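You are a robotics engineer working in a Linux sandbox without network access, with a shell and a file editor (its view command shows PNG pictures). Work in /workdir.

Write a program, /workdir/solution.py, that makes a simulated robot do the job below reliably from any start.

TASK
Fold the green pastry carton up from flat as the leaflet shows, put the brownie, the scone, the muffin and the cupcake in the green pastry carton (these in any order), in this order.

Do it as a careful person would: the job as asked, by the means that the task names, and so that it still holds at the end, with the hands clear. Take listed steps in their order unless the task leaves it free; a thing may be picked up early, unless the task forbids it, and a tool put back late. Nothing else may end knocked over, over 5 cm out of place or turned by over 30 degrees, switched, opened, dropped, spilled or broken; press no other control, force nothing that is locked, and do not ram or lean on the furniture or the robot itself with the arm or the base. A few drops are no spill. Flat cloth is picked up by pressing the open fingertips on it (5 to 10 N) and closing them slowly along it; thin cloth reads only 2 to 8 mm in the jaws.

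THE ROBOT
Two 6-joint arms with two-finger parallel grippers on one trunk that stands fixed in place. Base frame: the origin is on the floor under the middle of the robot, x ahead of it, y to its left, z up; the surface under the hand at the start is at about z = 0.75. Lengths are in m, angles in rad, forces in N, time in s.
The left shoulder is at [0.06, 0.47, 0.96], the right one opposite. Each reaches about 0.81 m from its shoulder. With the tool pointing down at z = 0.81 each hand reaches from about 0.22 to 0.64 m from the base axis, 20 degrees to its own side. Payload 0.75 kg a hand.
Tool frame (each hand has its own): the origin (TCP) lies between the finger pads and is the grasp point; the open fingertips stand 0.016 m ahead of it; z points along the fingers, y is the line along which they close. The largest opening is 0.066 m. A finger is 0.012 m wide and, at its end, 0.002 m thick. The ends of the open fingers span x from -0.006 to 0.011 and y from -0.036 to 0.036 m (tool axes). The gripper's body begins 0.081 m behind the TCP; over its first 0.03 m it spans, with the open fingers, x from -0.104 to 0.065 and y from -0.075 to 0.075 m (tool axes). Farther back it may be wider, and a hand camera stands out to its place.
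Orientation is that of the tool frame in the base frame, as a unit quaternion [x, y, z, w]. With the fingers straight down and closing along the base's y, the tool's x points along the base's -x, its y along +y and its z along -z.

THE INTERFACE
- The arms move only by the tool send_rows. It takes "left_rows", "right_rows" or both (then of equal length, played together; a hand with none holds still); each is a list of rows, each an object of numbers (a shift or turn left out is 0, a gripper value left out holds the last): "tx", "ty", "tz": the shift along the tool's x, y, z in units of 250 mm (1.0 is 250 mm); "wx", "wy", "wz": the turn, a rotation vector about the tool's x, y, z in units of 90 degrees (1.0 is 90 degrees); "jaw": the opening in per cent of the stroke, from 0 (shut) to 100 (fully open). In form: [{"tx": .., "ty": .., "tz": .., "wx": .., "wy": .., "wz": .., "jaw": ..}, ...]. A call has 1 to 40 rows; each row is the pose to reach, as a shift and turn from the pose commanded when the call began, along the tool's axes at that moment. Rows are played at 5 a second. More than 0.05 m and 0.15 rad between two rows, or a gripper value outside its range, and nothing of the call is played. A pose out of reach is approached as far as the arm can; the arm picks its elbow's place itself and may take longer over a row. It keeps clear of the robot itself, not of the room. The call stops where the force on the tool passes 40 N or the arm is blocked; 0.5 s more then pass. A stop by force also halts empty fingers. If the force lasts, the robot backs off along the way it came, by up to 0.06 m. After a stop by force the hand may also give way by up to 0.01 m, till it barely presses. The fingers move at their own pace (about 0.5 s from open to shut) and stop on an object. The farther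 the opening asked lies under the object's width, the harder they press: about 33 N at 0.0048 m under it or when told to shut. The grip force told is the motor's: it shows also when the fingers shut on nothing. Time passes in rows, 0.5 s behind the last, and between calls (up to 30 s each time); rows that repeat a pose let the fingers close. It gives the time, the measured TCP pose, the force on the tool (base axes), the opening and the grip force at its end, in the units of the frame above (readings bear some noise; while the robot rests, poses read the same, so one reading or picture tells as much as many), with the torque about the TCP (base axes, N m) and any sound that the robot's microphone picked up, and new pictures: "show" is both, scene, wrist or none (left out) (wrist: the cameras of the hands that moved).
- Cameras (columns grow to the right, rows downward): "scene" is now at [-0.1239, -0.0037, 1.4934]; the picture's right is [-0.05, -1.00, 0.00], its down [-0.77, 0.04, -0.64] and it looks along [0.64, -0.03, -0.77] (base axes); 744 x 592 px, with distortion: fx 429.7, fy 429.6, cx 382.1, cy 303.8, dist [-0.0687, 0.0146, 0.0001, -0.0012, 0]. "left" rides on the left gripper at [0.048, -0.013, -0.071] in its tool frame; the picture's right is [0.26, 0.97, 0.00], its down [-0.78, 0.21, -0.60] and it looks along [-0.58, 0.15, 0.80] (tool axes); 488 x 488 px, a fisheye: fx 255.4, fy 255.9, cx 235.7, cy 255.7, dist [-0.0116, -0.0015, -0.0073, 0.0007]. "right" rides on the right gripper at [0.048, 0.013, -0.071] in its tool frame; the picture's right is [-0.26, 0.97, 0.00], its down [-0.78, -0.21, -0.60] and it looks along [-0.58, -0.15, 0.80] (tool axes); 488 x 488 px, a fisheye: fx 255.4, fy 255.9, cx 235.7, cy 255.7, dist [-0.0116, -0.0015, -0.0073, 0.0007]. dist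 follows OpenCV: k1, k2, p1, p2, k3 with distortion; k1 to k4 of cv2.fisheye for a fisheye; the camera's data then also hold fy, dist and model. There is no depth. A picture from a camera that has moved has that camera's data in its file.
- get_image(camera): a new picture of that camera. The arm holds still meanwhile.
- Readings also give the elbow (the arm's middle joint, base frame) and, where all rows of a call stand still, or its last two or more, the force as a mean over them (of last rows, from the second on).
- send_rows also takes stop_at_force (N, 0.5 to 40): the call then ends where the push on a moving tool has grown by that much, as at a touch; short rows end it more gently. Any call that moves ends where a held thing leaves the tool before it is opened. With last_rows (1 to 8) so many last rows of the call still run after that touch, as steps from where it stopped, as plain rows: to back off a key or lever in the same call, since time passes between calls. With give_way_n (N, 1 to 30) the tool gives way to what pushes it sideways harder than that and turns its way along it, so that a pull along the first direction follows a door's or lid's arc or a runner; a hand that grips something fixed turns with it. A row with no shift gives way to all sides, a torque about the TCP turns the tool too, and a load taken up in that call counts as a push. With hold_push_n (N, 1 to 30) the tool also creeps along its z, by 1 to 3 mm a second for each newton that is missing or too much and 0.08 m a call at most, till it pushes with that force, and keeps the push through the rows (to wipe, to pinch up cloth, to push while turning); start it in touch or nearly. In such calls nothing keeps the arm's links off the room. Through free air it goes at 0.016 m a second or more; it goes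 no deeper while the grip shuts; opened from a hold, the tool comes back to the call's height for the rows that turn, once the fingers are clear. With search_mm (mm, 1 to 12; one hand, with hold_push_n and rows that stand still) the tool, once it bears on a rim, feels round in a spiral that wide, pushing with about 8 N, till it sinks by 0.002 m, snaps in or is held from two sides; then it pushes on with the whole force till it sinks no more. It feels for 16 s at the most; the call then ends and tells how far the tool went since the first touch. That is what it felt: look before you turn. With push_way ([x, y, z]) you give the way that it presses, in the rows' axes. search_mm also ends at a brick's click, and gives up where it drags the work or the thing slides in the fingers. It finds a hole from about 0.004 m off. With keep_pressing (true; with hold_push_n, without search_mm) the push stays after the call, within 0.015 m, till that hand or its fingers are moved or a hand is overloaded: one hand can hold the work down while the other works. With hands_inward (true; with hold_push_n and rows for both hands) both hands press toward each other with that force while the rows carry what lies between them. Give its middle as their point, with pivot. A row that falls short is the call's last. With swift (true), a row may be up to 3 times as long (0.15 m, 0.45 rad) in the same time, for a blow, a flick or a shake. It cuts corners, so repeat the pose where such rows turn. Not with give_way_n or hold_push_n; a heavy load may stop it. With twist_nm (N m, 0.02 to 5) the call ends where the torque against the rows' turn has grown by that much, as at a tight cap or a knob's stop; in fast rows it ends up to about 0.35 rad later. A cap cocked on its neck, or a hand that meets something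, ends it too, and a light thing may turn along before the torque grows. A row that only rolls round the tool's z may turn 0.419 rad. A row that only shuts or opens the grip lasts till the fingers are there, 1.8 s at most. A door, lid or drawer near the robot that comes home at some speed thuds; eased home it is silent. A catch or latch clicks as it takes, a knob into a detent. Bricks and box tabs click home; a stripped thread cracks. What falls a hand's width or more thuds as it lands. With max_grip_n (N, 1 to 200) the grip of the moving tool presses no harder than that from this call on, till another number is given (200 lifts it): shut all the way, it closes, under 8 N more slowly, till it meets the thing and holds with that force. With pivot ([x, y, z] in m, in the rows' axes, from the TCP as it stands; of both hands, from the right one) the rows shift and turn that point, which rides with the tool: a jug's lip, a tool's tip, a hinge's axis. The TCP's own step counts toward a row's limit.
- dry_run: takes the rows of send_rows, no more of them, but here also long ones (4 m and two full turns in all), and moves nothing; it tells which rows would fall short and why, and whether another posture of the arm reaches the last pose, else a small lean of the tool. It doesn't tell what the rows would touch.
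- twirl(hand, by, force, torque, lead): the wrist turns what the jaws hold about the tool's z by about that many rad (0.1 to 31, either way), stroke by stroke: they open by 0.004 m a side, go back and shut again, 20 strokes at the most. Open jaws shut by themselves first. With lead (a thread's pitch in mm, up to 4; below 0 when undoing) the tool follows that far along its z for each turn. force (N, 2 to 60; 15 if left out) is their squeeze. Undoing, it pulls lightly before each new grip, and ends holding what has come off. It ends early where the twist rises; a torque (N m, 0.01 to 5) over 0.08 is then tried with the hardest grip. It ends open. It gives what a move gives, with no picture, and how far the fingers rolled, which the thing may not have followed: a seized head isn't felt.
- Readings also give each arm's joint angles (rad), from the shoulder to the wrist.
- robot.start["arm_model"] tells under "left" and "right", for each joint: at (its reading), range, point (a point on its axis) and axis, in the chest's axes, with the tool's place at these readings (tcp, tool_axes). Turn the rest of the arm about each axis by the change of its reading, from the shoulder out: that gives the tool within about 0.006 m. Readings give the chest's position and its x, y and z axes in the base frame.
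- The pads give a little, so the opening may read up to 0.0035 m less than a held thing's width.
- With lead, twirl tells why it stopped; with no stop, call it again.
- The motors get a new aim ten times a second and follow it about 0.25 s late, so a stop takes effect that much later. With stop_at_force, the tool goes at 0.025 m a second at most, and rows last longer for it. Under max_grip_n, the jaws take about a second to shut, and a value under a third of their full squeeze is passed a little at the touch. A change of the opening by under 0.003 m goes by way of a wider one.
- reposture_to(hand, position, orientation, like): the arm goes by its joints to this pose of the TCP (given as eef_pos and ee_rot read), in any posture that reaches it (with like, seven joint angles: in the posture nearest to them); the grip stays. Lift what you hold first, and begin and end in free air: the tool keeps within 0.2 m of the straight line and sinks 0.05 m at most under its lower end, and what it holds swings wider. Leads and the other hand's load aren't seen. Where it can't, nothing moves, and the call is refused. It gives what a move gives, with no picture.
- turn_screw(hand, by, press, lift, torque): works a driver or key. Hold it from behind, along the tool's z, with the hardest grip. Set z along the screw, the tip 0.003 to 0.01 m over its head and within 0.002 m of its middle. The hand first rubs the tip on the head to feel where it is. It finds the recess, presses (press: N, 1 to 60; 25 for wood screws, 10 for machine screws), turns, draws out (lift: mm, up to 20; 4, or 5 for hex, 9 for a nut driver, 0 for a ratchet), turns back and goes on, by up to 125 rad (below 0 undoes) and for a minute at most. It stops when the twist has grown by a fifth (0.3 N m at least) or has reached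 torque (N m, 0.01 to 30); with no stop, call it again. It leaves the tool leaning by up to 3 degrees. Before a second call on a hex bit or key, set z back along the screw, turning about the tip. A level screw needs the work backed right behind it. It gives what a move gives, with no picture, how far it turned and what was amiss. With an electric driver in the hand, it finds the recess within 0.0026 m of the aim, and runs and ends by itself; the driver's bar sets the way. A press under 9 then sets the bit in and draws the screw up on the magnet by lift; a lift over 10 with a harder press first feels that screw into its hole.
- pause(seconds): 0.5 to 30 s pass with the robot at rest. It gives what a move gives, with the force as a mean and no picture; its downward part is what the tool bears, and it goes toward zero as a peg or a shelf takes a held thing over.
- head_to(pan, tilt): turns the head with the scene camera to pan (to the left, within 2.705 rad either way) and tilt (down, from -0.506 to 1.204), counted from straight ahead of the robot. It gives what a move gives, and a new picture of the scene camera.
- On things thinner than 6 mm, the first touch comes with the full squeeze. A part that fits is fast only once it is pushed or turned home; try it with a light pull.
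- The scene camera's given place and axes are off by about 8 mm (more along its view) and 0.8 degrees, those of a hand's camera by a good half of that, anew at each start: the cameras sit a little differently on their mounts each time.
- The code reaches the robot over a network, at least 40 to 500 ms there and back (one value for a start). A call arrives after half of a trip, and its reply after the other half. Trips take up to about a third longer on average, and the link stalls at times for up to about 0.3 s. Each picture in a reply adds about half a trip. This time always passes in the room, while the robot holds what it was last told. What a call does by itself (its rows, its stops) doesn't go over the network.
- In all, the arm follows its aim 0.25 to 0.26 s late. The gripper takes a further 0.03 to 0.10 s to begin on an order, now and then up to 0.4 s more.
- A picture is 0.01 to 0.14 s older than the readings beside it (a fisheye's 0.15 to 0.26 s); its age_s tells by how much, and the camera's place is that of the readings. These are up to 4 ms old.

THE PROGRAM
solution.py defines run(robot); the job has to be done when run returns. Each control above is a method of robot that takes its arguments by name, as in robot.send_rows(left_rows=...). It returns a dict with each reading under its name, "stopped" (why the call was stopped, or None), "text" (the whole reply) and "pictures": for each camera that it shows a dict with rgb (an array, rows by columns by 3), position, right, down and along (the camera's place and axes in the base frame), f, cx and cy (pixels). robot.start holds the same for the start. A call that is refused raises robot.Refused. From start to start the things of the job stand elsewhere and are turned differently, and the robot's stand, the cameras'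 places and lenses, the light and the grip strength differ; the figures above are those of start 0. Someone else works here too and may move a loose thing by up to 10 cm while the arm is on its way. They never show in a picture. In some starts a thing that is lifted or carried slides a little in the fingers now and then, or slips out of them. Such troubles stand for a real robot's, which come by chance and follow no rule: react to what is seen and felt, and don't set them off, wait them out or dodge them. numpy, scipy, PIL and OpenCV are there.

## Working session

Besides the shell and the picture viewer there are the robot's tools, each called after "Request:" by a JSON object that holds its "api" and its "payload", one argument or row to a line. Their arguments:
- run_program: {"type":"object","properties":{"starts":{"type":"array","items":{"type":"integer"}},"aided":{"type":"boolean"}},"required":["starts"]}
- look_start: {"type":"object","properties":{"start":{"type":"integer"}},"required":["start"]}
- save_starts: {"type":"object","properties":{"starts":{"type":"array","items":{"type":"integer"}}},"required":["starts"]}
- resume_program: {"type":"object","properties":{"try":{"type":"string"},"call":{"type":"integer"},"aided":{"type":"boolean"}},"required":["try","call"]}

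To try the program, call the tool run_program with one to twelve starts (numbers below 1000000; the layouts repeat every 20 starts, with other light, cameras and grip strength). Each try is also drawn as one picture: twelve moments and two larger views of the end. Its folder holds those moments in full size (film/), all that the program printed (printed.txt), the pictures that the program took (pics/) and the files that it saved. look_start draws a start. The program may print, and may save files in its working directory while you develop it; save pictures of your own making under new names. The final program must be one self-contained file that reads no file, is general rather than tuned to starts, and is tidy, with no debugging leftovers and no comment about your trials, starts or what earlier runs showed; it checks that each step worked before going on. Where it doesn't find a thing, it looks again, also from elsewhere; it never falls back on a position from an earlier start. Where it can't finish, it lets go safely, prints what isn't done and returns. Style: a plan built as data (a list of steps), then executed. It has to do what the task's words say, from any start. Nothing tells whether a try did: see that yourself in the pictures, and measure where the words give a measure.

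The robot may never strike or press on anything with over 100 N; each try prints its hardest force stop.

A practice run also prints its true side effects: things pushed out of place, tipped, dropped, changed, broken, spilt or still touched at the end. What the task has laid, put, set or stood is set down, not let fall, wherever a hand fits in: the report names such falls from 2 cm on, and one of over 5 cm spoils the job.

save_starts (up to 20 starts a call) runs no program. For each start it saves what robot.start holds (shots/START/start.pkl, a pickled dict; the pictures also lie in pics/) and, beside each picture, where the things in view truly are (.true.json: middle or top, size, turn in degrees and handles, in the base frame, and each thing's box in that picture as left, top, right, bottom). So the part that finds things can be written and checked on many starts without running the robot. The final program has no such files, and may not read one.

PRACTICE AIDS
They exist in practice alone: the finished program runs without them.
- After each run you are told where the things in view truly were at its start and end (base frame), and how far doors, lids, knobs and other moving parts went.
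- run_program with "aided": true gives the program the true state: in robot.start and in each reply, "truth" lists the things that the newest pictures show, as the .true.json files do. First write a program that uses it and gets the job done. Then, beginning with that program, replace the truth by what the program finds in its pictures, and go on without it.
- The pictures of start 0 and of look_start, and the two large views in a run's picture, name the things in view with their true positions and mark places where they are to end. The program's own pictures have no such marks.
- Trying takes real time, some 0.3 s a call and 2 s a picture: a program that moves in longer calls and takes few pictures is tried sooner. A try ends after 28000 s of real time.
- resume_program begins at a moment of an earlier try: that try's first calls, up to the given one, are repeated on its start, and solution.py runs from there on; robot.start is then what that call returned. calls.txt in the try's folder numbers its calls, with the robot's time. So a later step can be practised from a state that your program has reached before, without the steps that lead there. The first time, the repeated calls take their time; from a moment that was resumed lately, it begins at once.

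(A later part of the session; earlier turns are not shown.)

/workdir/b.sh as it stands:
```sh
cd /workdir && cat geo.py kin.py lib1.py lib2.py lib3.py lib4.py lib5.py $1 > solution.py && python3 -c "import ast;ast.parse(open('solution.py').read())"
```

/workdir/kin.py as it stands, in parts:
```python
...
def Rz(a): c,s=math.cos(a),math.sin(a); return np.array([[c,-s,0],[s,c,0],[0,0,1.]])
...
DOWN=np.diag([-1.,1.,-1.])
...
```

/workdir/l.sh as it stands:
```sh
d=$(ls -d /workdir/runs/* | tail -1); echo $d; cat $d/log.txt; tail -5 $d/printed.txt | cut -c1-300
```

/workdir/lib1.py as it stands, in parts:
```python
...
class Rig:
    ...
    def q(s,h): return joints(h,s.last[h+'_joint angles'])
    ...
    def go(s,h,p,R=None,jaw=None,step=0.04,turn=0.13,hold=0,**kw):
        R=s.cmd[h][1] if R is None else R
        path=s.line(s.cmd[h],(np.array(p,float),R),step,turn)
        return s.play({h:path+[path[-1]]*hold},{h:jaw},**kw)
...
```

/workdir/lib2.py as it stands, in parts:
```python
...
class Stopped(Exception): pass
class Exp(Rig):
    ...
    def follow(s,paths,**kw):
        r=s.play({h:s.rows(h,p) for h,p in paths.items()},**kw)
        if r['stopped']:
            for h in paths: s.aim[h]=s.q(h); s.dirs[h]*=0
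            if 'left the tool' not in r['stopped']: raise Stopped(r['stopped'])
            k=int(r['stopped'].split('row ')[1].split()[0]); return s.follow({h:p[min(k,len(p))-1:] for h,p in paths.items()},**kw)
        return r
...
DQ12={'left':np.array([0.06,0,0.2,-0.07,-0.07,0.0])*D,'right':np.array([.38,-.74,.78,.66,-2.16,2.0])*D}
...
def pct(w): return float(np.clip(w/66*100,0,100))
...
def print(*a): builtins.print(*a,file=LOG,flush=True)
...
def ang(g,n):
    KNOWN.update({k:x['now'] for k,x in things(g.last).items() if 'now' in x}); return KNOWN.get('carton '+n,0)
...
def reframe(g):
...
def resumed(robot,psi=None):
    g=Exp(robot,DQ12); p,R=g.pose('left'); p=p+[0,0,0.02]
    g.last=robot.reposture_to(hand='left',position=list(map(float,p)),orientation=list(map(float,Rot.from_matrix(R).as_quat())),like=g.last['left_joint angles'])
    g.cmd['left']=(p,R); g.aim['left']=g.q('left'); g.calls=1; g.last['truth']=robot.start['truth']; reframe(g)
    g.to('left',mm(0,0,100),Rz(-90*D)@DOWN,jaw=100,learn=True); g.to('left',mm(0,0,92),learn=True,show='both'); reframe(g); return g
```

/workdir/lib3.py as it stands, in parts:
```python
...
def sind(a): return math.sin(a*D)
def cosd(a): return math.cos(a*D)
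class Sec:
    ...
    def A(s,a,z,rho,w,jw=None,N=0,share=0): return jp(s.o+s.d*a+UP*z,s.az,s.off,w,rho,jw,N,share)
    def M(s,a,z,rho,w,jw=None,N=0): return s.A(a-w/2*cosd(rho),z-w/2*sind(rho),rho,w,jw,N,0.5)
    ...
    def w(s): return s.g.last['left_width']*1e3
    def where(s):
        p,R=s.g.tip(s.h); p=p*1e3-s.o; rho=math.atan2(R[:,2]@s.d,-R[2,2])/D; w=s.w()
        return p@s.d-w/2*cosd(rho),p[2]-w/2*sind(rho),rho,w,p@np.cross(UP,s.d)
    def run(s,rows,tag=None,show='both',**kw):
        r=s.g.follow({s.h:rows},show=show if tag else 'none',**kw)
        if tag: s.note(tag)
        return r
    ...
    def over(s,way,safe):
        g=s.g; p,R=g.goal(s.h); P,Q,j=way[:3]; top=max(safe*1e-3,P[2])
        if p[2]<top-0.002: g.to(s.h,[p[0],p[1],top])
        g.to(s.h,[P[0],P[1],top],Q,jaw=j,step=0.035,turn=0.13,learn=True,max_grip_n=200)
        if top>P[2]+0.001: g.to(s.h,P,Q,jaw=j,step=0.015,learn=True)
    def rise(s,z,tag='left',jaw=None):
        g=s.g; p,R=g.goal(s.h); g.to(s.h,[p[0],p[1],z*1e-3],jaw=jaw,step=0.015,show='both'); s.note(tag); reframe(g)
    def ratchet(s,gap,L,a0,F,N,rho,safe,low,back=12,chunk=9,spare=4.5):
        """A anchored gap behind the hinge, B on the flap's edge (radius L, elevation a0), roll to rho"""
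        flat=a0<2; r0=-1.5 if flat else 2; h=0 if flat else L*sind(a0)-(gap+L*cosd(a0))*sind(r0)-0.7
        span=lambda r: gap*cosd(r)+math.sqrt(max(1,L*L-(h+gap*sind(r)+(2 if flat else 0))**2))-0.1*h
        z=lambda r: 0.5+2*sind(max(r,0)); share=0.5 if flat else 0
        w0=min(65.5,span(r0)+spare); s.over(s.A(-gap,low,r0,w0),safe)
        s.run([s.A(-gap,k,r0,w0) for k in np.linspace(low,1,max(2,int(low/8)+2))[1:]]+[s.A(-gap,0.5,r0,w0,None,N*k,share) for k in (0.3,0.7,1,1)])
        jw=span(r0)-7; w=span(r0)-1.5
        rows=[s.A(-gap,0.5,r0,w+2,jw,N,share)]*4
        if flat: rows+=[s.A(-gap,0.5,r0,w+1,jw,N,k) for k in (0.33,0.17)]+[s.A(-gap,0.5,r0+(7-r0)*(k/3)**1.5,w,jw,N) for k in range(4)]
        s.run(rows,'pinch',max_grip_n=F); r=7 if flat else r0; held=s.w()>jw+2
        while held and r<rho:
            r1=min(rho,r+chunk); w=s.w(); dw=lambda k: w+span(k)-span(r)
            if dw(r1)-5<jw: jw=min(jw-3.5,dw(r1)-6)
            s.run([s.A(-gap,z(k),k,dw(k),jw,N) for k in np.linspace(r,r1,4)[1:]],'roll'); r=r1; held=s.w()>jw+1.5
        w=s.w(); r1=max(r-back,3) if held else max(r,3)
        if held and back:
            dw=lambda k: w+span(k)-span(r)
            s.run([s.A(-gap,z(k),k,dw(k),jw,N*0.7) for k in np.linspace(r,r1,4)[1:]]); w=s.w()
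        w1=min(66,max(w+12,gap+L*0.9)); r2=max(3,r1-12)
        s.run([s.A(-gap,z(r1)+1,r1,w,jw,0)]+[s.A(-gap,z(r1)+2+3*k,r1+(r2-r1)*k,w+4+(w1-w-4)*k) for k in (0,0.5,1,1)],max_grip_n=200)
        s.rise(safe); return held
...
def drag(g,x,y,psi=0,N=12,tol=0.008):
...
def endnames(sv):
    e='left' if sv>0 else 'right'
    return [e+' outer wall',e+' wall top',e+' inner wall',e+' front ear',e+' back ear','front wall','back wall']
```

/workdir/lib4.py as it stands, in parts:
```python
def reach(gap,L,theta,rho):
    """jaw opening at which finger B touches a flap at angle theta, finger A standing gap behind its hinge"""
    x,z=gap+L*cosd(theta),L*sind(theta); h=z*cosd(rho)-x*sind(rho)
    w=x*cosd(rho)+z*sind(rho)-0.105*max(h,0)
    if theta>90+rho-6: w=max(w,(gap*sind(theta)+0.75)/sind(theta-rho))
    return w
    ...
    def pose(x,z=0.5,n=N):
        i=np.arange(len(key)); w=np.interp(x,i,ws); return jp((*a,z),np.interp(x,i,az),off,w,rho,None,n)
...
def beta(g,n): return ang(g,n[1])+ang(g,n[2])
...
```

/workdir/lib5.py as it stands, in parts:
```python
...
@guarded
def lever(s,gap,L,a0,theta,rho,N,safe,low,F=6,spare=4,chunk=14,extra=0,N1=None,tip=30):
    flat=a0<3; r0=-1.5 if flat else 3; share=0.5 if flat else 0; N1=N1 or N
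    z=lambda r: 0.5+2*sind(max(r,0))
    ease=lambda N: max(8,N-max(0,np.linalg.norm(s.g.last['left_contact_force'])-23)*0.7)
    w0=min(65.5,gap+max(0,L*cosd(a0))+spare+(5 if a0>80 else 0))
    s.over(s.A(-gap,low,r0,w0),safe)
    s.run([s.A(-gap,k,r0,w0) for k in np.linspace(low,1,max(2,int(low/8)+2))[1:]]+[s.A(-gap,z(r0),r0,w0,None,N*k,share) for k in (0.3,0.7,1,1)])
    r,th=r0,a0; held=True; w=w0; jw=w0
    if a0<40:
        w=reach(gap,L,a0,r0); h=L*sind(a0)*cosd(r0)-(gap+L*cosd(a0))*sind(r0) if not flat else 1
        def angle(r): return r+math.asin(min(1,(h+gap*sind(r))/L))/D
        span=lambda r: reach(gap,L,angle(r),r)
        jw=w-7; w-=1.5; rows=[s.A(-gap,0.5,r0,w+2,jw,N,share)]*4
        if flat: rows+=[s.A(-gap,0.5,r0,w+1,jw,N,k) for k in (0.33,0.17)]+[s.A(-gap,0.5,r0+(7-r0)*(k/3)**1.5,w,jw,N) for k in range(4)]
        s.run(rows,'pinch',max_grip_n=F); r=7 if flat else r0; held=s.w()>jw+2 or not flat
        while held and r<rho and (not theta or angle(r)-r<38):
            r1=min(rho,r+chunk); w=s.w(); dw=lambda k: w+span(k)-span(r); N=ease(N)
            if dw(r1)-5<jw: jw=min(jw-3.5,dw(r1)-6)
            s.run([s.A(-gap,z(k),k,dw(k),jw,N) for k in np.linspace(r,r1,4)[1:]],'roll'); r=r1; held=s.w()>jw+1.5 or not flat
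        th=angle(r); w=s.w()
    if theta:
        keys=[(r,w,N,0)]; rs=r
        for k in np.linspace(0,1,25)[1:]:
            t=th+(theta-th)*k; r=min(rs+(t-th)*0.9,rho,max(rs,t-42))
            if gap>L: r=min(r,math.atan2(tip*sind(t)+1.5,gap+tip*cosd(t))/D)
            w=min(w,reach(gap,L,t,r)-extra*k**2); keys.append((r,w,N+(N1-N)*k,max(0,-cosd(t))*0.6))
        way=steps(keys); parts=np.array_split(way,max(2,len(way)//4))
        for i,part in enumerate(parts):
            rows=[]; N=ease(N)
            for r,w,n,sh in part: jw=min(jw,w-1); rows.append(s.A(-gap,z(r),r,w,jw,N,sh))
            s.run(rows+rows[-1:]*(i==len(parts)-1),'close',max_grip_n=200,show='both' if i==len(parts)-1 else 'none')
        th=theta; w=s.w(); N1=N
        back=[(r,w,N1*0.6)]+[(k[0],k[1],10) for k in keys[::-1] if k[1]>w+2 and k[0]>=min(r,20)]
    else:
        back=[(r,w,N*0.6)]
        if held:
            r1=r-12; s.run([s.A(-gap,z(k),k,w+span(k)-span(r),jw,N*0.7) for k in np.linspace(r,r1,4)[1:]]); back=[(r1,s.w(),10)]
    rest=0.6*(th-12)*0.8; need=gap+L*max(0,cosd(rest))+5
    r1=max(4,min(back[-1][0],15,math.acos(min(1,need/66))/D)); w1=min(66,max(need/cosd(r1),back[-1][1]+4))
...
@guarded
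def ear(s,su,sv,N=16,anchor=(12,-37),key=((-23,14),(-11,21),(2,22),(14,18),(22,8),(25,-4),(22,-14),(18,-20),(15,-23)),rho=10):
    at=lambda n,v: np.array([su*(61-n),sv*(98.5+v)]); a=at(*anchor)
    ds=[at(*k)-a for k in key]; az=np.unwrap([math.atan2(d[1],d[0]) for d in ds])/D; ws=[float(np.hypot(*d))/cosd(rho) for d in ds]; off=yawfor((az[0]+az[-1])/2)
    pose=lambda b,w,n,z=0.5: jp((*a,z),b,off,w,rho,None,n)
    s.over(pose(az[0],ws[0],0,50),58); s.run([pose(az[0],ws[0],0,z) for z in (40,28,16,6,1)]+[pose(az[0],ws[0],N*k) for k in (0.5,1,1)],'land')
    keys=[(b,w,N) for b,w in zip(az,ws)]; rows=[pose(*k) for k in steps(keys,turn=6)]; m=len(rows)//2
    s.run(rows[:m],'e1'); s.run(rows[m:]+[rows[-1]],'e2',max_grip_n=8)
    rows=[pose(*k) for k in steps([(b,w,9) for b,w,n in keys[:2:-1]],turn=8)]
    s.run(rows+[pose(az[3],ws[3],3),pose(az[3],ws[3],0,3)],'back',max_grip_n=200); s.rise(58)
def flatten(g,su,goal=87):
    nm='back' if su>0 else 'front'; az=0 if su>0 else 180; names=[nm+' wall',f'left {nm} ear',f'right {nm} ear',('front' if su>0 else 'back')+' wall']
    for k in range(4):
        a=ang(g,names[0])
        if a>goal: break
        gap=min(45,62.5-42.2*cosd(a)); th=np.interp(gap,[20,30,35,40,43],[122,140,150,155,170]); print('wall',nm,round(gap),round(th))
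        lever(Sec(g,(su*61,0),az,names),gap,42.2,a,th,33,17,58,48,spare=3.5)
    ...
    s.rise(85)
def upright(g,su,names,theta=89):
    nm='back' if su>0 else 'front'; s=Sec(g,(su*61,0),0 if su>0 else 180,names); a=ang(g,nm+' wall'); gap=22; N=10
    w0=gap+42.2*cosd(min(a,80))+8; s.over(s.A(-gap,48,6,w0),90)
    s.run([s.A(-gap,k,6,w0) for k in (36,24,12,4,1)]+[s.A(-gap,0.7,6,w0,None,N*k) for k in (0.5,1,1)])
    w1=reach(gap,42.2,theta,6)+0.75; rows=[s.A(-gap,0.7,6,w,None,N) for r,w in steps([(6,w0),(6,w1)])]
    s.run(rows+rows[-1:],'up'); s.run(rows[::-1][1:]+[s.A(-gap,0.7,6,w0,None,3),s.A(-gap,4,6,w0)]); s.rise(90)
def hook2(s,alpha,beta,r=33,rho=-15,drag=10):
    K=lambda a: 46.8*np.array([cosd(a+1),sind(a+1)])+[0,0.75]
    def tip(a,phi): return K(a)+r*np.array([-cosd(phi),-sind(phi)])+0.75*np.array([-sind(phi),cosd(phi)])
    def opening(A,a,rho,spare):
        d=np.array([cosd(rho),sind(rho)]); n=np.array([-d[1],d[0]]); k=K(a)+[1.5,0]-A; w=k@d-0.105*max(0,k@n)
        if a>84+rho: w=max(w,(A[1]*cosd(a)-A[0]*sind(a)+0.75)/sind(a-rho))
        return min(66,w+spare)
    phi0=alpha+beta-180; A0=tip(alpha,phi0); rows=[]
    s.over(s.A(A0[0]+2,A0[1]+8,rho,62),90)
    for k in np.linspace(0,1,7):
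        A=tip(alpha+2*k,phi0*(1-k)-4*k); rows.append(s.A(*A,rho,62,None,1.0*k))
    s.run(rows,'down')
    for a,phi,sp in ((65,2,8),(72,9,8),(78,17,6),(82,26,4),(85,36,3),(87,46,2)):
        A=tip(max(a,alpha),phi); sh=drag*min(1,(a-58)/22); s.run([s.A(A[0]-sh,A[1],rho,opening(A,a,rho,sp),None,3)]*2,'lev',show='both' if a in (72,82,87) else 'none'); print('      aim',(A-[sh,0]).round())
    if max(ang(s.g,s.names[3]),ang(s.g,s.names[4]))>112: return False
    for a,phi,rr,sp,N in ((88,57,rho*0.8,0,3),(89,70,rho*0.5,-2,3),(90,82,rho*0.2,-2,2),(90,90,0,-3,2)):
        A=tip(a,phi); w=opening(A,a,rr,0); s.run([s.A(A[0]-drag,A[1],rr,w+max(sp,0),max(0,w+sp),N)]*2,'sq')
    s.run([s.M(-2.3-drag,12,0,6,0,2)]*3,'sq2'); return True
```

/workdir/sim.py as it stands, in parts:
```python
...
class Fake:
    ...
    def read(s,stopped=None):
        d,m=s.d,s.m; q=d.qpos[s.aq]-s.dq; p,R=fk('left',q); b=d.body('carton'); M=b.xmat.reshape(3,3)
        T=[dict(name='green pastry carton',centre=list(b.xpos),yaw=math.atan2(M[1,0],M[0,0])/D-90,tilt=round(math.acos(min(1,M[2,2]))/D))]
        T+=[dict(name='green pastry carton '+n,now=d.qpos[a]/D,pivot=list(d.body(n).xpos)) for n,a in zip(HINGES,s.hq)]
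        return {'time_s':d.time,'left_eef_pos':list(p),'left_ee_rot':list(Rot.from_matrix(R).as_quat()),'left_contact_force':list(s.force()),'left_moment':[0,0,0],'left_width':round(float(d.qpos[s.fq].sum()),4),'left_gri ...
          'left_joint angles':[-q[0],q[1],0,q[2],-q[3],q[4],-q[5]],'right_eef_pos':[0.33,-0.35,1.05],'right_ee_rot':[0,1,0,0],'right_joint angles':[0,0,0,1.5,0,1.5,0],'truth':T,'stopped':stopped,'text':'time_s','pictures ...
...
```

```bash
sh /workdir/l.sh
```

```text
/workdir/runs/033_start12
wall front 45 170
  close  #7 [100/3/-0/65] A -44,1 t-0 r16 w46.5 g0 F-8,2,20 c-1,0,1 y-0
  close  #8 [128/1/-0/65] A -44,1 t-1 r29 w36.3 g0 F-13,1,25 c0,0,1 y-0
  close  #9 [146/-18/-17/65] A -44,1 t-2 r30 w27.0 g5 F-14,3,23 c0,0,1 y-0
  close  #10 [160/-48/-48/65] A -49,3 t-1 r22 w17.0 g6 F3,-4,14 c9,2,1 y1
  open   #11 [91/-33/-33/65] A -49,2 t-2 r15 w62.6 g0 F9,-7,-5 c9,3,1 y1
  left   #12 [91/-33/-33/65] A -47,46 t-1 r15 w62.6 g0 F0,2,-6 c9,3,1 y1
wall back 45 170
  close  #16 [87/4/-1/91] A -40,2 t1 r24 w53.6 g0 F8,-4,13 c0,0,1 y-0
  close  #17 [110/4/-1/91] A -41,2 t2 r31 w40.6 g0 F10,-4,18 c-1,0,1 y-0
  close  #18 [136/0/-1/91] A -41,2 t2 r31 w28.2 g0 F6,-0,19 c-2,0,1 y1
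  close  #19 [154/-27/-26/90] A -44,5 t2 r22 w16.4 g5 F-2,5,20 c-8,-0,1 y-0
  open   #20 [87/-7/-12/90] A -45,2 t0 r15 w62.3 g0 F-1,-1,-5 c-10,0,1 y-0
  left   #21 [87/-7/-12/90] A -45,48 t-1 r15 w62.3 g0 F-1,-0,-6 c-10,0,1 y-0
ear 1
  land   #24 [1/-0/1/-33/-7/90/87] A 57,1 t-66 r8 w61.7 g0 F-1,1,16 c0,0,1 y-0
  e1     #25 [1/-0/1/-33/86/90/76] A 66,0 t-42 r10 w43.7 g0 F-4,6,18 c0,0,1 y-0
  e2     #26 [1/-0/1/-33/131/90/72] A 66,0 t-46 r10 w19.5 g0 F-1,6,22 c-0,-1,1 y1
  back   #27 [1/-0/1/-33/71/90/72] A 62,2 t-49 r10 w55.8 g0 F6,-6,-6 c2,-4,1 y1
  left   #28 [1/-0/1/-33/71/90/72] A 63,53 t-49 r10 w55.8 g0 F-2,0,-5 c2,-4,1 y1
ear -1
  land   #31 [1/-0/1/-33/71/90/72] A 55,2 t67 r8 w62.6 g0 F-1,2,16 c0,0,1 y0
  e1     #32 [0/-0/1/87/70/75/72] A 62,2 t45 r10 w44.3 g0 F-3,5,18 c-9,-2,1 y-5
  e2     #33 [0/-0/1/146/70/71/72] A 61,1 t47 r10 w21.1 g7 F-2,9,19 c1,2,1 y3
  back   #34 [0/-0/1/80/70/74/72] A 62,3 t49 r10 w55.5 g0 F4,-6,-6 c-1,-3,1 y2
  left   #35 [0/-0/1/80/70/74/72] A 63,52 t50 r10 w55.5 g0 F-2,0,-6 c-1,-3,1 y2
inner 1
  pinch  #39 [0/7/6/85/70/75/72] A -19,1 t0 r7 w58.9 g4 F-3,3,16 c0,1,1 y-0
  roll   #40 [-0/15/20/103/70/81/72] A -19,1 t1 r22 w56.7 g6 F-3,8,18 c0,1,1 y-0
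  roll   #41 [-0/3/51/117/70/88/72] A -19,1 t1 r34 w53.0 g5 F-2,10,24 c0,1,1 y-0
  open   #43 [-0/1/24/82/70/87/72] A -19,3 t1 r14 w66.0 g0 F5,-4,-6 c1,-2,1 y-0
  left   #44 [-0/1/24/81/70/87/72] A -20,49 t1 r14 w66.0 g0 F-2,-0,-5 c1,-2,1 y-0
inner 2 23
  pinch  #48 [-0/1/24/80/70/87/72] A -20,1 t0 r3 w56.7 g4 F-4,3,19 c-1,0,1 y0
  roll   #49 [-0/4/43/92/70/88/72] A -20,1 t0 r17 w53.0 g4 F-4,7,21 c-1,0,1 y0
  roll   #50 [0/9/69/105/70/92/72] A -20,2 t1 r29 w41.8 g0 F-3,10,23 c-1,0,1 y0
STOP stopped in row 1 (left hand): the held thing left the tool; the commanded pose is now the 
  close  #52 [0/8/81/89/70/92/72] A -25,2 t2 r30 w21.4 g0 F-5,11,15 c-2,-20,1 y0
  close  #53 [0/10/102/89/70/92/72] A -24,1 t3 r30 w5.3 g0 F-4,10,17 c-1,-20,1 y0
  open   #54 [-0/0/54/80/70/91/72] A -25,8 t-2 r14 w42.8 g0 F5,-4,-6 c-4,-25,1 y-1
  left   #55 [-0/0/54/80/70/91/72] A -24,57 t-1 r14 w42.8 g0 F-1,0,-6 c-4,-25,1 y-1
inner 2 32
  close  #59 [0/3/65/100/70/92/72] A -27,2 t-2 r20 w51.5 g0 F-4,12,21 c0,2,1 y-0
  close  #60 [0/4/80/98/69/92/72] A -26,2 t-2 r31 w37.8 g0 F-5,15,22 c-3,-7,1 y1
  close  #61 [0/7/97/98/68/92/72] A -27,2 t-2 r32 w24.8 g0 F-4,14,17 c-4,-8,1 y-0
  close  #62 [0/6/116/96/66/92/72] A -26,2 t2 r32 w11.2 g0 F-6,15,20 c-7,-12,1 y-0
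  open   #63 [-0/1/62/80/63/91/72] A -31,3 t-0 r15 w56.7 g0 F4,-6,-6 c-6,-18,1 y-0
  left   #64 [-0/1/62/80/63/91/72] A -30,49 t0 r15 w56.7 g0 F-2,1,-5 c-6,-18,1 y-0
inner 2 32
  close  #68 [0/3/78/102/63/92/72] A -29,2 t-2 r20 w45.3 g0 F-6,12,24 c0,2,1 y-0
  close  #69 [2/6/99/102/63/92/72] A -23,4 t-4 r32 w27.0 g0 F-5,16,22 c-1,-1,1 y1
  close  #70 [0/?/129/102/71/92/72] A -29,3 t-3 r32 w14.3 g0 F0,7,18 c-4,-7,1 y-0
  open   #71 [-0/1/70/81/65/91/72] A -31,2 t-1 r15 w55.5 g0 F5,-5,-6 c-5,-13,1 y1
  left   #72 [-0/1/70/80/65/91/72] A -30,48 t-2 r15 w55.5 g0 F-1,0,-6 c-5,-13,1 y1
calls 72
```

```bash
cd /workdir
python3 - <<'E'
s=open('/workdir/lib2.py').read()
s=s.replace("""            if 'left the tool' not in r['stopped']: raise Stopped(r['stopped'])
""","""            if 'left the tool' not in r['stopped'] or any(len(w)>3 and w[3][2]<-5 for p in paths.values() for w in p): raise Stopped(r['stopped'])
""")
open('/workdir/lib2.py','w').write(s)
s=open('/workdir/lib5.py').read()
s=s.replace("extra=0,N1=None,tip=30):","extra=0,N1=None,tip=30,end=None):")
s=s.replace("""        while held and r<rho and (not theta or angle(r)-r<38):
            r1=min(rho,r+chunk)""","""        if angle(rho)-rho<33: theta=0
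        while held and r<rho and (not theta or angle(r)-r<36):
            r1=min(rho,r+chunk)""")
s=s.replace("""            if gap>L: r=min(""","""            if end: r=min(r,np.interp(t,[90,130],[rho,end]))
            if gap>L: r=min(""")
s=s[:s.index("def flatten(")]+s[s.index("def upright("):]
s+='''
def carry(g,x,y,su,tol=0.012):
    dp=Rz(-g.psi)@(np.array([x,y,0.75])-g.o)*1e3; da=-g.psi/D
    if np.linalg.norm(dp)<tol*1e3 and abs(da)<5: return
    nm='back' if su>0 else 'front'; a=min(88,ang(g,nm+' wall')); az=0 if su>0 else 180; s=Sec(g,(su*61,0),az,[nm+' wall']); rho=a-90; r=26; print('carry',dp.round(),round(da))
    at=lambda r,w: s.M(r*cosd(a),r*sind(a)+0.75,rho,w)
    s.over(at(52,26),90); s.run([at(k,26) for k in (42,34,r,r)]+[at(r,2)[:2]+(0,)]*4)
    def moved(k,w,j):
        p,R=at(r,w)[:2]; return Rz(da*k*D)@p+dp*k*1e-3+[0,0,0.001],Rz(da*k*D)@R,j
    n=int(max(np.linalg.norm(dp)/10,abs(da)/4))+2
    s.run([moved(k,2,0) for k in np.linspace(0,1,n)]+[moved(1,2,0)]); s.run([moved(1,2,pct(26))]*3); s.rise(90)
def raise_wall(g,su,sv,rho,keep):
    nm='back' if su>0 else 'front'; az=0 if su>0 else 180; e='left' if sv>0 else 'right'; names=[nm+' wall',f'{e} {nm} ear',('front' if su>0 else 'back')+' wall']
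    for k in range(12):
        a,b=ang(g,names[0]),ang(g,names[1])
        if a>85.5: return
        keep()
        if a<12 and b<12:
            print('ear end',nm); lever(Sec(g,(su*77,sv*98.5),90*sv,names),5,57,max(0,b) if a<3 else 0,0,42,16,60,9+57*sind(max(0,b))+35*sind(a),F=5,chunk=18)
        elif a<12:
            hh=28*sind(b); print('ear edge',nm)
            lever(Sec(g,(su*61,sv*(98.5+28*cosd(b))),az,names),21,math.hypot(38.5,hh),math.atan2(hh,38.5)/D+a,0,rho,18,60,35,F=6,chunk=18)
        else:
            gap=min(45,62-42.2*cosd(a)); th=np.interp(gap,[20,30,35,40,43],[122,140,150,155,170]); print('wall',nm,round(gap),round(th))
            lever(Sec(g,(su*61,0),az,names),gap,42.2,a,th,33,17,58,48,F=7,spare=3.5)
def one_end(g,sv,keep,first=0,last=9):
    n=endnames(sv); az=90*sv; inner=lambda: Sec(g,(0,sv*147.6),az,n); outer=lambda: Sec(g,(0,sv*100.8),az,n)
    if first<=0:
        for su,i in ((1,4),(-1,3)):
            for k in range(2):
                keep(); print('ear',su); ear(Sec(g,(0,0),90,n),su,sv)
                if ang(g,n[i])>68: break
    if first<=1<=last:
        for k in range(7):
            b=beta(g,n)
            if b>74: break
            keep(); gap=min(32,61-42*cosd(b)); print('inner',round(gap))
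            if b<12: lever(inner(),21,40.7,b,0,36,16,58,45,F=5,chunk=16)
            else: lever(inner(),gap,42,b,152,28 if b<40 else 17,16,58,45,F=5,spare=6,extra=2,end=17)
        else: return
    if first<=3<=last:
        for k in range(6):
            a=ang(g,n[0])
            if a>54: break
            keep(); gap=min(30,61-47.3*cosd(a)); print('outer',round(gap))
            if a<10: lever(outer(),7,47.3,a,0,36,16,80,60,F=7,spare=11)
            else: lever(outer(),gap,47.3,a,103+(gap-15)*0.3,33,16,80,60,F=7)
    if ang(g,n[0])<45 or last<4: return
    keep(); upright(g,1,n); upright(g,-1,n); print('hook'); s=outer(); ok=hook2(s,ang(g,n[0]),beta(g,n)); a,z,rho,w,t=s.where()
    if ok:
        s.run([s.M(a+w/2,z-k,0,w,0,N) for k,N in ((1,5),(2,10),(2,12),(2,12))],'press')
        s.run([s.M(a+w/2,z,0,w,0),s.M(a+w/2,z,0,16),s.M(a+w/2,z,0,16)],'let')
    s.rise(85)
'''
open('/workdir/lib5.py','w').write(s)
E
cat e4.py
cat > e7.py <<'E'
def run(robot):
    g=Exp(robot,DQ12); g.last=robot.start; g.go('right',[0.33,-0.38,1.05],DOWN); g.go('left',[0.36,0.15,0.92],Rz(-90*D)@DOWN,show='both'); g.aim['left']=g.q('left'); reframe(g)
    X,Y=0.355,0.16
    def keep():
        if ang(g,'back wall')>60: carry(g,X,Y,1,0.02)
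        else: drag(g,X,Y,g.psi/D,tol=0.02)
    raise_wall(g,1,1,42,keep); raise_wall(g,-1,1,38,keep); one_end(g,1,keep)
    print('calls',g.calls)
E
sh b.sh e7.py
```

```text
def run(robot):
    g=Exp(robot,DQ12); g.psi=5.4*D; h='left'
    g.go('right',[0.33,-0.35,1.05],DOWN); g.aim['right']=g.q('right')
    B=Rz(-90*D)@DOWN
    g.to(h,mm(0,0,90),B,jaw=100,learn=True); g.to(h,mm(0,0,40),learn=True,show='both')
    drag(g,0.355,0.14); long_wall(g,1); drag(g,0.365,0.14); long_wall(g,-1); drag(g,0.365,0.14); ears(g); drag(g,0.36,0.14)
    print('calls',g.calls); inner_wall(g,1); print('calls',g.calls); outer_wall(g,1)
    g.to(h,mm(0,0,110),B,jaw=100,learn=True,show='both'); print('calls',g.calls)
```

Request:
{"api": "run_program", "payload": {
  "starts": [12],
  "aided": true
}}

```text
start 12: the program crashed; ended at 449 s after 190 calls; force stops 3, the hardest at 40 N; side effects: none; picture: runs/034_start12/film.png
truly, at the start (base frame, m): green pastry carton middle [0.384, 0.145, 0.751], turned -85.0 degrees; brownie middle [0.436, -0.225, 0.767], turned -79.0 degrees; green pastry carton inside top [0.388, 0.146, 0.752], turned -85.0 degrees; scone middle [0.347, -0.241, 0.77], turned -69.0 degrees; muffin middle [0.331, -0.153, 0.776], turned -64.0 degrees; cupcake middle [0.419, -0.136, 0.78], turned -74.0 degrees; green pastry carton front wall middle [0.303, 0.138, 0.751], turned to 0.0 degrees (shut 90.0, open 0.0); steel platter middle [0.383, -0.189, 0.755], turned -79.0 degrees; green pastry carton right front ear middle [0.316, 0.014, 0.751], turned to 0.0 degrees (shut 90.0, open 0.0); green pastry carton right outer wall middle [0.396, 0.024, 0.751], turned to 0.0 degrees (shut 90.0, open 0.0); green pastry carton right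 wall top middle [0.398, 0.001, 0.751], turned to 0.0 degrees (shut 90.0, open 0.0); green pastry carton back wall middle [0.466, 0.153, 0.751], turned to -0.0 degrees (shut 90.0, open 0.0); green pastry carton right inner wall middle [0.4, -0.022, 0.751], turned to 0.0 degrees (shut 90.0, open 0.0); green pastry carton right back ear middle [0.476, 0.029, 0.751], turned to 0.0 degrees (shut 90.0, open 0.0); green pastry carton left front ear middle [0.292, 0.262, 0.751], turned to 0.0 degrees (shut 90.0, open 0.0); green pastry carton left outer wall middle [0.373, 0.267, 0.751], turned to 0.0 degrees (shut 90.0, open 0.0)
truly, at the end (base frame, m): green pastry carton middle [0.358, 0.167, 0.752], turned 168.0 degrees; brownie middle [0.436, -0.225, 0.767], turned -79.0 degrees; green pastry carton inside top [0.357, 0.163, 0.753], turned 168.0 degrees; scone middle [0.347, -0.241, 0.77], turned -69.0 degrees; muffin middle [0.331, -0.153, 0.776], turned -64.0 degrees; cupcake middle [0.419, -0.136, 0.78], turned -74.0 degrees; green pastry carton right outer wall middle [0.239, 0.193, 0.751], turned to -4.4 degrees (shut 90.0, open 0.0); green pastry carton right wall top middle [0.216, 0.198, 0.75], turned to -0.6 degrees (shut 90.0, open 0.0); green pastry carton right inner wall middle [0.194, 0.203, 0.748], turned to 0.4 degrees (shut 90.0, open 0.0); green pastry carton right front ear middle [0.25, 0.257, 0.774], turned to -11.6 degrees (shut 90.0, open 0.0); green pastry carton right back ear middle [0.22, 0.117, 0.763], turned to -11.8 degrees (shut 90.0, open 0.0); green pastry carton front wall middle [0.371, 0.225, 0.774], turned to 93.9 degrees (shut 90.0, open 0.0); green pastry carton back wall middle [0.342, 0.094, 0.767], turned to 48.8 degrees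 (shut 90.0, open 0.0); green pastry carton left outer wall middle [0.477, 0.141, 0.752], turned to 0.3 degrees (shut 90.0, open 0.0); green pastry carton left front ear middle [0.493, 0.207, 0.773], turned to -18.3 degrees (shut 90.0, open 0.0); green pastry carton left back ear middle [0.464, 0.067, 0.764], turned to -3.3 degrees (shut 90.0, open 0.0)
truly, parts that move: green pastry carton front wall turns from 90 (shut) to 0 (open) degrees: 0 at the start, 0 to 164 on the way, 93.9 at the end; green pastry carton right front ear turns from 90 (shut) to 0 (open) degrees: 0 at the start, -72.6 to 61.5 on the way, -11.6 at the end; green pastry carton right outer wall turns from 90 (shut) to 0 (open) degrees: 0 at the start, -23.3 to 1.6 on the way, -4.4 at the end; green pastry carton right wall top turns from 90 (shut) to 0 (open) degrees: 0 at the start, -1 to 1.4 on the way, -0.6 at the end; green pastry carton back wall turns from 90 (shut) to 0 (open) degrees: -0 at the start, -0 to 157.5 on the way, 48.8 at the end; green pastry carton right inner wall turns from 90 (shut) to 0 (open) degrees: 0 at the start, -0.1 to 0.4 on the way, 0.4 at the end; green pastry carton right back ear turns from 90 (shut) to 0 (open) degrees: 0 at the start, -59.7 to 0.2 on the way, -11.8 at the end; green pastry carton left front ear turns from 90 (shut) to 0 (open) degrees: 0 at the start, -72.6 to 46.7 on the way, -18.3 at the end
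Traceback (most recent call last):
  File "solution.py", line 453, in run
    try: return f(s,*a,**k)
                ~^^^^^^^^^^
  File "solution.py", line 463, in lever
    s.over(s.A(-gap,low,r0,w0),safe)
    ~~~~~~^^^^^^^^^^^^^^^^^^^^^^^^^^
  File "solution.py", line 242, in over
    g.to(s.h,[P[0],P[1],top],Q,jaw=j,step=0.035,turn=0.13,learn=True,max_grip_n=200)
    ~~~~^^^^^^^^^^^^^^^^^^^^^^^^^^^^^^^^^^^^^^^^^^^^^^^^^^^^^^^^^^^^^^^^^^^^^^^^^^^^
  File "solution.py", line 162, in to
    r=s.follow({h:path+[path[-1]]*hold},jaw={h:jaw},**kw)
  File "solution.py", line 156, in follow
    if 'left the tool' not in r['stopped'] or any(len(w)>3 and w[3][2]<-5 for p in paths.values() for w in p): raise Stopped(r['stopped'])
                                                                                                               ^^^^^^^^^^^^^^^^^^^^^^^^^^^
<run_path>.Stopped: reach

During handling of the above exception, another exception occurred:

Traceback (most recent call last):
  File "solution.py", line 596, in run
    raise_wall(g,1,1,42,keep); raise_wall(g,-1,1,38,keep); one_end(g,1,keep)
                                                           ~~~~~~~^^^^^^^^^^
  File "solution.py", line 574, in one_end
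    if b<12: lever(inner(),21,40.7,b,0,36,16,58,45,F=5,chunk=16)
             ~~~~~^^^^^^^^^^^^^^^^^^^^^^^^^^^^^^^^^^^^^^^^^^^^^^
  File "solution.py", line 455, in run
    g=s.g; p,R=g.goal('left'); g.to('left',p+[0,0,0.004],jaw=pct(min(66,s.w()+10)),hold=2,max_grip_n=200); s.rise(75,'stopped',jaw=100)
                               ~~~~^^^^^^^^^^^^^^^^^^^^^^^^^^^^^^^^^^^^^^^^^^^^^^^^^^^^^^^^^^^^^^^^^^^^^^
  File "solution.py", line 162, in to
    r=s.follow({h:path+[path[-1]]*hold},jaw={h:jaw},**kw)
  File "solution.py", line 156, in follow
    if 'left the tool' not in r['stopped'] or any(len(w)>3 and w[3][2]<-5 for p in paths.values() for w in p): raise Stopped(r['stopped'])
                                                                                                               ^^^^^^^^^^^^^^^^^^^^^^^^^^^
<run_path>.Stopped: reach
```

```bash
sh /workdir/l.sh | grep -v 'open  \|aim'
```

```text
/workdir/runs/034_start12
drag [-28.  18.   0.] 0
  left   #6 [] A -11,67 t29 r0 w60.1 g0 F0,1,-5 c-22,16,1 y-0
ear end back
  pinch  #10 [0/10/0] A -3,1 t0 r7 w60.5 g6 F-5,5,18 c0,2,1 y-0
  roll   #11 [0/27/0] A -3,1 t1 r24 w59.5 g4 F-6,9,22 c3,-0,1 y2
  roll   #12 [0/44/0] A -4,2 t1 r39 w58.3 g5 F-4,11,25 c4,-1,1 y3
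  left   #15 [0/20/0] A -2,50 t1 r12 w66.0 g0 F-1,1,-6 c3,-1,1 y2
ear edge back
  pinch  #19 [0/20/0] A -22,0 t0 r3 w60.5 g6 F-2,-1,17 c0,0,1 y0
  roll   #20 [14/32/0] A -22,1 t1 r20 w58.0 g4 F5,-3,13 c0,0,5 y0
  roll   #21 [28/41/0] A -22,2 t0 r37 w52.7 g5 F0,2,23 c0,0,8 y0
  roll   #22 [31/42/0] A -21,2 t0 r40 w51.2 g4 F4,0,20 c0,0,8 y0
  left   #25 [13/20/0] A -21,51 t1 r15 w62.3 g0 F-2,-0,-7 c-9,-1,1 y-1
wall back 21 124
  pinch  #29 [13/20/0] A -19,1 t0 r4 w59.8 g6 F3,-1,19 c0,0,1 y0
  roll   #30 [32/20/0] A -20,1 t0 r16 w57.7 g6 F9,-3,15 c0,0,1 y0
  roll   #31 [51/20/0] A -19,2 t1 r30 w54.2 g6 F8,-4,14 c0,0,1 y0
  roll   #32 [54/20/0] A -19,3 t0 r32 w53.6 g6 F9,-6,15 c0,0,1 y0
  left   #35 [27/20/0] A -21,47 t2 r9 w65.7 g0 F-2,-0,-5 c-8,2,1 y0
wall back 24 130
  pinch  #39 [27/20/0] A -23,1 t0 r3 w59.8 g6 F1,-2,18 c0,0,1 y-0
  roll   #40 [50/20/0] A -23,2 t1 r16 w55.2 g6 F8,-4,14 c0,0,1 y-0
  roll   #41 [82/20/0] A -23,2 t2 r30 w43.4 g2 F5,-1,12 c-1,0,1 y-0
  close  #42 [101/20/0] A -22,4 t1 r32 w30.4 g3 F6,-1,19 c-1,0,2 y-0
  close  #43 [114/20/0] A -22,6 t1 r32 w20.5 g4 F7,-1,23 c-1,0,3 y-0
  left   #45 [61/18/0] A -26,48 t0 r15 w54.2 g0 F-2,1,-6 c-4,-1,1 y-0
carry [12.  3.  0.] -6
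  left   #52 [60] A 13,91 t-6 r-30 w26.0 g0 F-1,2,-6 c13,5,1 y-7
wall back 41 161
  close  #56 [86/18/0] A -43,2 t0 r23 w56.4 g0 F5,-3,17 c0,0,1 y-0
  close  #57 [107/18/0] A -42,4 t-0 r32 w44.6 g1 F1,-0,22 c0,0,2 y-0
  close  #58 [121/1/0] A -42,2 t0 r32 w29.5 g0 F4,-2,19 c-6,-1,1 y2
  close  #59 [146/-16/0] A -39,2 t0 r32 w18.6 g4 F7,-1,15 c-6,-1,1 y2
  left   #61 [78/-2/0] A -41,47 t1 r15 w61.1 g0 F-2,0,-6 c-10,-1,1 y2
wall back 45 170
  close  #65 [97/-2/0] A -44,2 t1 r18 w48.0 g0 F6,-3,15 c0,0,1 y0
  close  #66 [123/-2/0] A -44,2 t1 r31 w37.2 g0 F6,-2,19 c0,0,1 y0
  close  #67 [144/-13/0] A -44,2 t0 r32 w26.7 g4 F5,-3,20 c0,0,1 y0
STOP stopped in row 5 (left hand): the force on the tool passed its limit at 40 N (the readings
  stopped #70 [84/-8/0] A -66,54 t7 r29 w65.7 g0 F-0,3,-7 c-17,1,1 y0
carry [27. -3.  0.] -1
  left   #77 [83] A 15,87 t-2 r-7 w26.0 g0 F-2,1,-5 c26,1,1 y-1
wall back 45 170
  close  #81 [100/-8/0] A -46,1 t-1 r11 w45.9 g0 F4,-4,16 c1,0,1 y0
  close  #82 [121/-8/0] A -45,2 t-1 r31 w40.0 g0 F5,-5,15 c1,0,1 y0
  close  #83 [146/-20/0] A -45,3 t-1 r32 w27.0 g3 F4,-4,19 c1,0,1 y0
STOP stopped in row 5 (left hand): the force on the tool passed its limit at 40 N (the readings
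  stopped #86 [88/-30/0] A -63,60 t4 r29 w66.0 g0 F-0,1,-7 c-18,-0,1 y1
ear end front
  pinch  #90 [0/10/87] A -5,1 t-1 r7 w60.8 g6 F-2,4,18 c0,1,1 y-0
  roll   #91 [0/29/87] A -4,2 t0 r24 w59.8 g3 F-1,10,25 c0,1,1 y1
  roll   #92 [0/47/87] A -5,2 t-0 r41 w58.3 g3 F-0,9,26 c1,1,1 y1
  left   #95 [0/21/87] A -3,53 t1 r12 w66.0 g0 F-0,0,-5 c1,1,1 y1
ear edge front
  pinch  #99 [1/20/87] A -23,1 t-0 r3 w61.7 g6 F-4,5,25 c0,0,1 y0
  roll   #100 [23/31/91] A -22,1 t-2 r20 w57.3 g5 F-3,0,20 c0,1,11 y0
  roll   #101 [45/37/95] A -23,1 t-3 r36 w49.9 g3 F-8,1,24 c0,1,14 y0
  left   #104 [21/21/87] A -20,51 t0 r15 w63.5 g0 F0,3,-6 c0,0,1 y0
wall front 23 127
  pinch  #108 [22/21/87] A -20,1 t-0 r3 w59.8 g6 F-3,4,25 c0,0,1 y0
  roll   #109 [43/21/87] A -20,1 t-1 r17 w56.4 g5 F-9,4,23 c0,0,1 y0
  roll   #110 [64/21/87] A -20,2 t-1 r30 w51.5 g6 F-12,4,25 c0,0,1 y0
  roll   #111 [68/21/87] A -20,2 t-1 r32 w50.2 g6 F-11,3,21 c1,-0,1 y0
  close  #112 [52/21/87] A -15,2 t-2 r33 w36.3 g11 F-15,8,27 c17,-2,1 y-2
  close  #113 [52/21/87] A -19,3 t-1 r33 w36.0 g21 F-19,9,29 c21,-3,1 y-1
  left   #115 [34/21/87] A -22,47 t-3 r15 w51.5 g0 F-0,1,-5 c25,-3,1 y-2
wall front 27 135
  pinch  #119 [35/21/87] A -28,1 t0 r3 w62.9 g6 F-4,4,20 c0,0,1 y-0
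  roll   #120 [60/21/87] A -27,1 t-1 r16 w56.1 g6 F-4,1,19 c0,0,1 y-0
  close  #121 [88/21/87] A -26,1 t-2 r31 w44.0 g0 F-11,2,25 c0,0,1 y-0
  close  #122 [104/21/87] A -26,2 t-1 r31 w33.5 g1 F-11,4,26 c0,1,2 y1
  close  #123 [117/20/87] A -25,4 t-2 r32 w21.4 g5 F-15,8,25 c3,1,4 y1
  left   #125 [63/16/87] A -26,49 t0 r15 w54.9 g0 F-0,0,-6 c7,-1,1 y-1
wall front 43 169
  close  #129 [91/16/87] A -42,1 t-2 r23 w54.6 g0 F-9,4,23 c0,0,1 y0
  close  #130 [118/16/87] A -43,3 t-1 r30 w39.1 g0 F-14,6,28 c0,0,3 y0
  close  #131 [138/-1/87] A -41,1 t-3 r32 w26.0 g0 F-12,8,19 c4,0,1 y-1
  close  #132 [153/-30/86] A -46,3 t-2 r27 w17.7 g3 F-1,-2,12 c12,0,1 y0
  left   #134 [84/-7/86] A -43,47 t-1 r15 w61.1 g0 F-1,2,-6 c13,0,1 y0
carry [-27.  -2.   0.] 1
  left   #141 [86] A -40,87 t-0 r-4 w26.0 g0 F0,0,-5 c-26,-4,1 y0
wall front 45 170
  close  #145 [101/-7/86] A -43,1 t1 r11 w45.3 g0 F-8,3,20 c-1,-0,1 y-0
  close  #146 [123/-7/86] A -43,1 t-0 r30 w38.7 g0 F-13,3,25 c-1,-0,1 y-0
  close  #147 [147/-20/86] A -43,1 t0 r31 w26.4 g2 F-13,4,23 c-1,-0,1 y-0
  close  #148 [164/-73/86] A -49,2 t-1 r22 w16.4 g4 F2,-4,10 c7,2,1 y1
  left   #150 [93/-36/86] A -46,47 t-3 r15 w62.3 g0 F-0,1,-6 c7,2,1 y1
ear 1
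STOP stopped in row 8 (left hand): the force on the tool passed its limit at 40 N (the readings
  stopped #155 [1/1/0/-36/-22/93/76] A 54,68 t-82 r8 w65.7 g0 F-1,0,-5 c7,-1,2 y-3
ear 1
  land   #158 [1/1/0/-36/0/93/63] A 57,2 t-69 r8 w64.8 g0 F2,-2,18 c-10,22,55 y-21
  e1     #159 [1/1/0/-36/0/93/24] A 66,1 t-45 r10 w46.8 g2 F-6,9,20 c-37,32,25 y-21
  e2     #160 [1/1/0/-36/0/93/24] A 65,1 t-49 r9 w15.8 g0 F4,1,20 c-37,32,25 y-21
  back   #161 [0/1/0/-36/-0/93/30] A 63,2 t-49 r10 w55.8 g0 F6,-4,-4 c-35,31,31 y-20
  left   #162 [0/0/0/-36/-3/92/45] A 65,50 t-49 r10 w55.8 g0 F-2,1,-6 c-42,35,1 y-21
drag [ 37. -23.   0.] 0
  left   #166 [] A -52,67 t-36 r0 w59.8 g0 F-1,2,-5 c35,-19,1 y-2
ear -1
  land   #169 [0/0/0/-24/-4/98/48] A 60,2 t65 r8 w58.9 g0 F2,1,18 c-19,5,1 y-3
  e1     #170 [-0/-2/2/6/-8/106/49] A 62,2 t40 r9 w51.2 g13 F6,-3,15 c-53,-9,2 y-35
  e2     #171 [-0/-1/1/7/-4/103/49] A 58,1 t41 r9 w39.1 g7 F4,7,19 c-62,-15,1 y-43
  back   #172 [0/-1/1/-5/-5/90/46] A 61,3 t48 r10 w55.8 g0 F2,-1,-6 c-51,-3,1 y-53
  left   #173 [0/-1/1/-5/-7/90/46] A 62,51 t49 r10 w55.8 g0 F-1,1,-6 c-49,-2,2 y-52
drag [33. 40.  0.] 0
  left   #177 [] A 10,68 t-31 r-1 w59.8 g0 F-1,0,-6 c32,40,3 y3
ear -1
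  land   #180 [1/0/0/-24/-4/156/48] A 58,18 t47 r10 w59.5 g0 F-3,-2,34 c-21,-4,1 y-4
  e1     #181 [1/0/0/-45/-4/157/49] A 64,19 t25 r11 w44.6 g0 F8,-5,-0 c-45,4,1 y336
  e2     #182 [0/0/0/-47/-4/157/49] A 62,18 t29 r11 w17.4 g0 F4,-0,1 c-46,2,1 y336
  back   #183 [0/0/0/-18/-3/135/49] A 67,32 t25 r12 w56.1 g0 F-1,1,-4 c-33,-1,2 y335
  left   #184 [0/0/0/-18/-4/94/49] A 65,82 t28 r13 w56.1 g0 F-1,-0,-6 c-26,-4,2 y332
drag [-22. -16.   0.] 0
  left   #188 [] A -48,72 t22 r-1 w60.1 g0 F-1,2,-6 c-14,-18,2 y181
inner 19
  TEXT ["left hand out of reach, approached as far as the arm can: row 5 (row 5: the arm would meet the robot's body; short by 0.013 m and 0.0 rad)"]
STOP reach
  TEXT ["left hand out of reach, approached as far as the arm can: row 1 (row 1: the arm would meet the robot's body; short by 0.021 m and 0.07 rad)"]
STOP reach
    r=s.follow({h:path+[path[-1]]*hold},jaw={h:jaw},**kw)
  File "solution.py", line 156, in follow
    if 'left the tool' not in r['stopped'] or any(len(w)>3 and w[3][2]<-5 for p in paths.values() for w in p): raise Stopped(r['stopped'])
                                                                                                               ^^^^^^^^^^^^^^^^^^^^^^^^^^^
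<run_path>.Stopped: reach
```

```bash
cd /workdir
python3 - <<'E'
s=open('/workdir/lib5.py').read()
s=s.replace("""        if angle(rho)-rho<33: theta=0
        while held and r<rho and (not theta or angle(r)-r<36):
            r1=min(rho,r+chunk); w=s.w(); dw=lambda k: w+span(k)-span(r); N=ease(N)""","""        while held and r<rho:
            r1=min(rho,r+chunk); w=s.w(); dw=lambda k: w+span(k)-span(r); N=ease(N)""")
s=s.replace("""'roll'); r=r1; held=s.w()>jw+1.5 or not flat
        th=angle(r); w=s.w()""","""'roll'); r=r1; held=s.w()>s.g.jaw['left']*0.66+1.5
        th=angle(r); w=s.w()
        if held or th-r<24: theta=0
        else: th=max(th,min(t for t in range(20,120) if reach(gap,L,t,r)<w or t==119))""")
s=s.replace("max(8,N-max(0,np.linalg.norm(s.g.last['left_contact_force'])-23)*0.7)","max(11,N-max(0,np.linalg.norm(s.g.last['left_contact_force'])-26)*0.7)")
s=s.replace("rows.append(s.A(-gap,z(r),r,w,jw,N,sh))","rows.append(s.A(-gap,z(r),r,w,jw,N-n,sh))").replace("keys=[(r,w,N,0)]; rs=r","keys=[(r,w,0,0)]; rs=r").replace("keys.append((r,w,N+(N1-N)*k,","keys.append((r,w,np.interp(t,[145,160],[0,5]) if gap>L else 0,")
s=s.replace(",'close',max_grip_n=200,show='both' if i==len(parts)-1 else 'none')",",'close',max_grip_n=200)")
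s=s.replace("[122,140,150,155,170]); print('wall'","[122,140,150,155,160]); print('wall'").replace("if a>85.5: return","if a>84.5: return")
s=s.replace("key=((-23,14),(-11,21),(2,22)","key=((-37,3),(-24,14),(-11,21),(2,22)").replace("keys[:2:-1]","keys[:3:-1]").replace("pose(az[3],ws[3],3),pose(az[3],ws[3],0,3)","pose(az[4],ws[4],3),pose(az[4],ws[4],0,3)")
s=s.replace(",'lev',show='both' if a in (72,82,87) else 'none')",",'lev')")
s=s.replace("if ang(g,n[i])>68: break","if ang(g,n[i])>68: break\n            else: return")
s=s.replace("chunk=18)\n        elif","chunk=18)\n        elif").replace("th,33,17,58,48,F=7,spare=3.5)","th,34,17,58,48,F=7,spare=3.5,chunk=11)").replace("33,16,80,60,F=7)","34,16,80,60,F=7,chunk=11)")
open('/workdir/lib5.py','w').write(s)
s=open('/workdir/lib3.py').read()
s=s.replace("def run(s,rows,tag=None,show='both',**kw):","def run(s,rows,tag=None,show='none',**kw):")
open('/workdir/lib3.py','w').write(s)
E
cat > e7.py <<'E'
def run(robot):
    g=resumed(robot)
    X,Y=0.355,0.16
    def keep():
        if ang(g,'back wall')>60: carry(g,X,Y,1,0.02)
    raise_wall(g,1,1,42,keep); raise_wall(g,-1,1,38,keep); one_end(g,1,keep)
    print('calls',g.calls)
E
sh b.sh e7.py
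```

```text
(no output)
```

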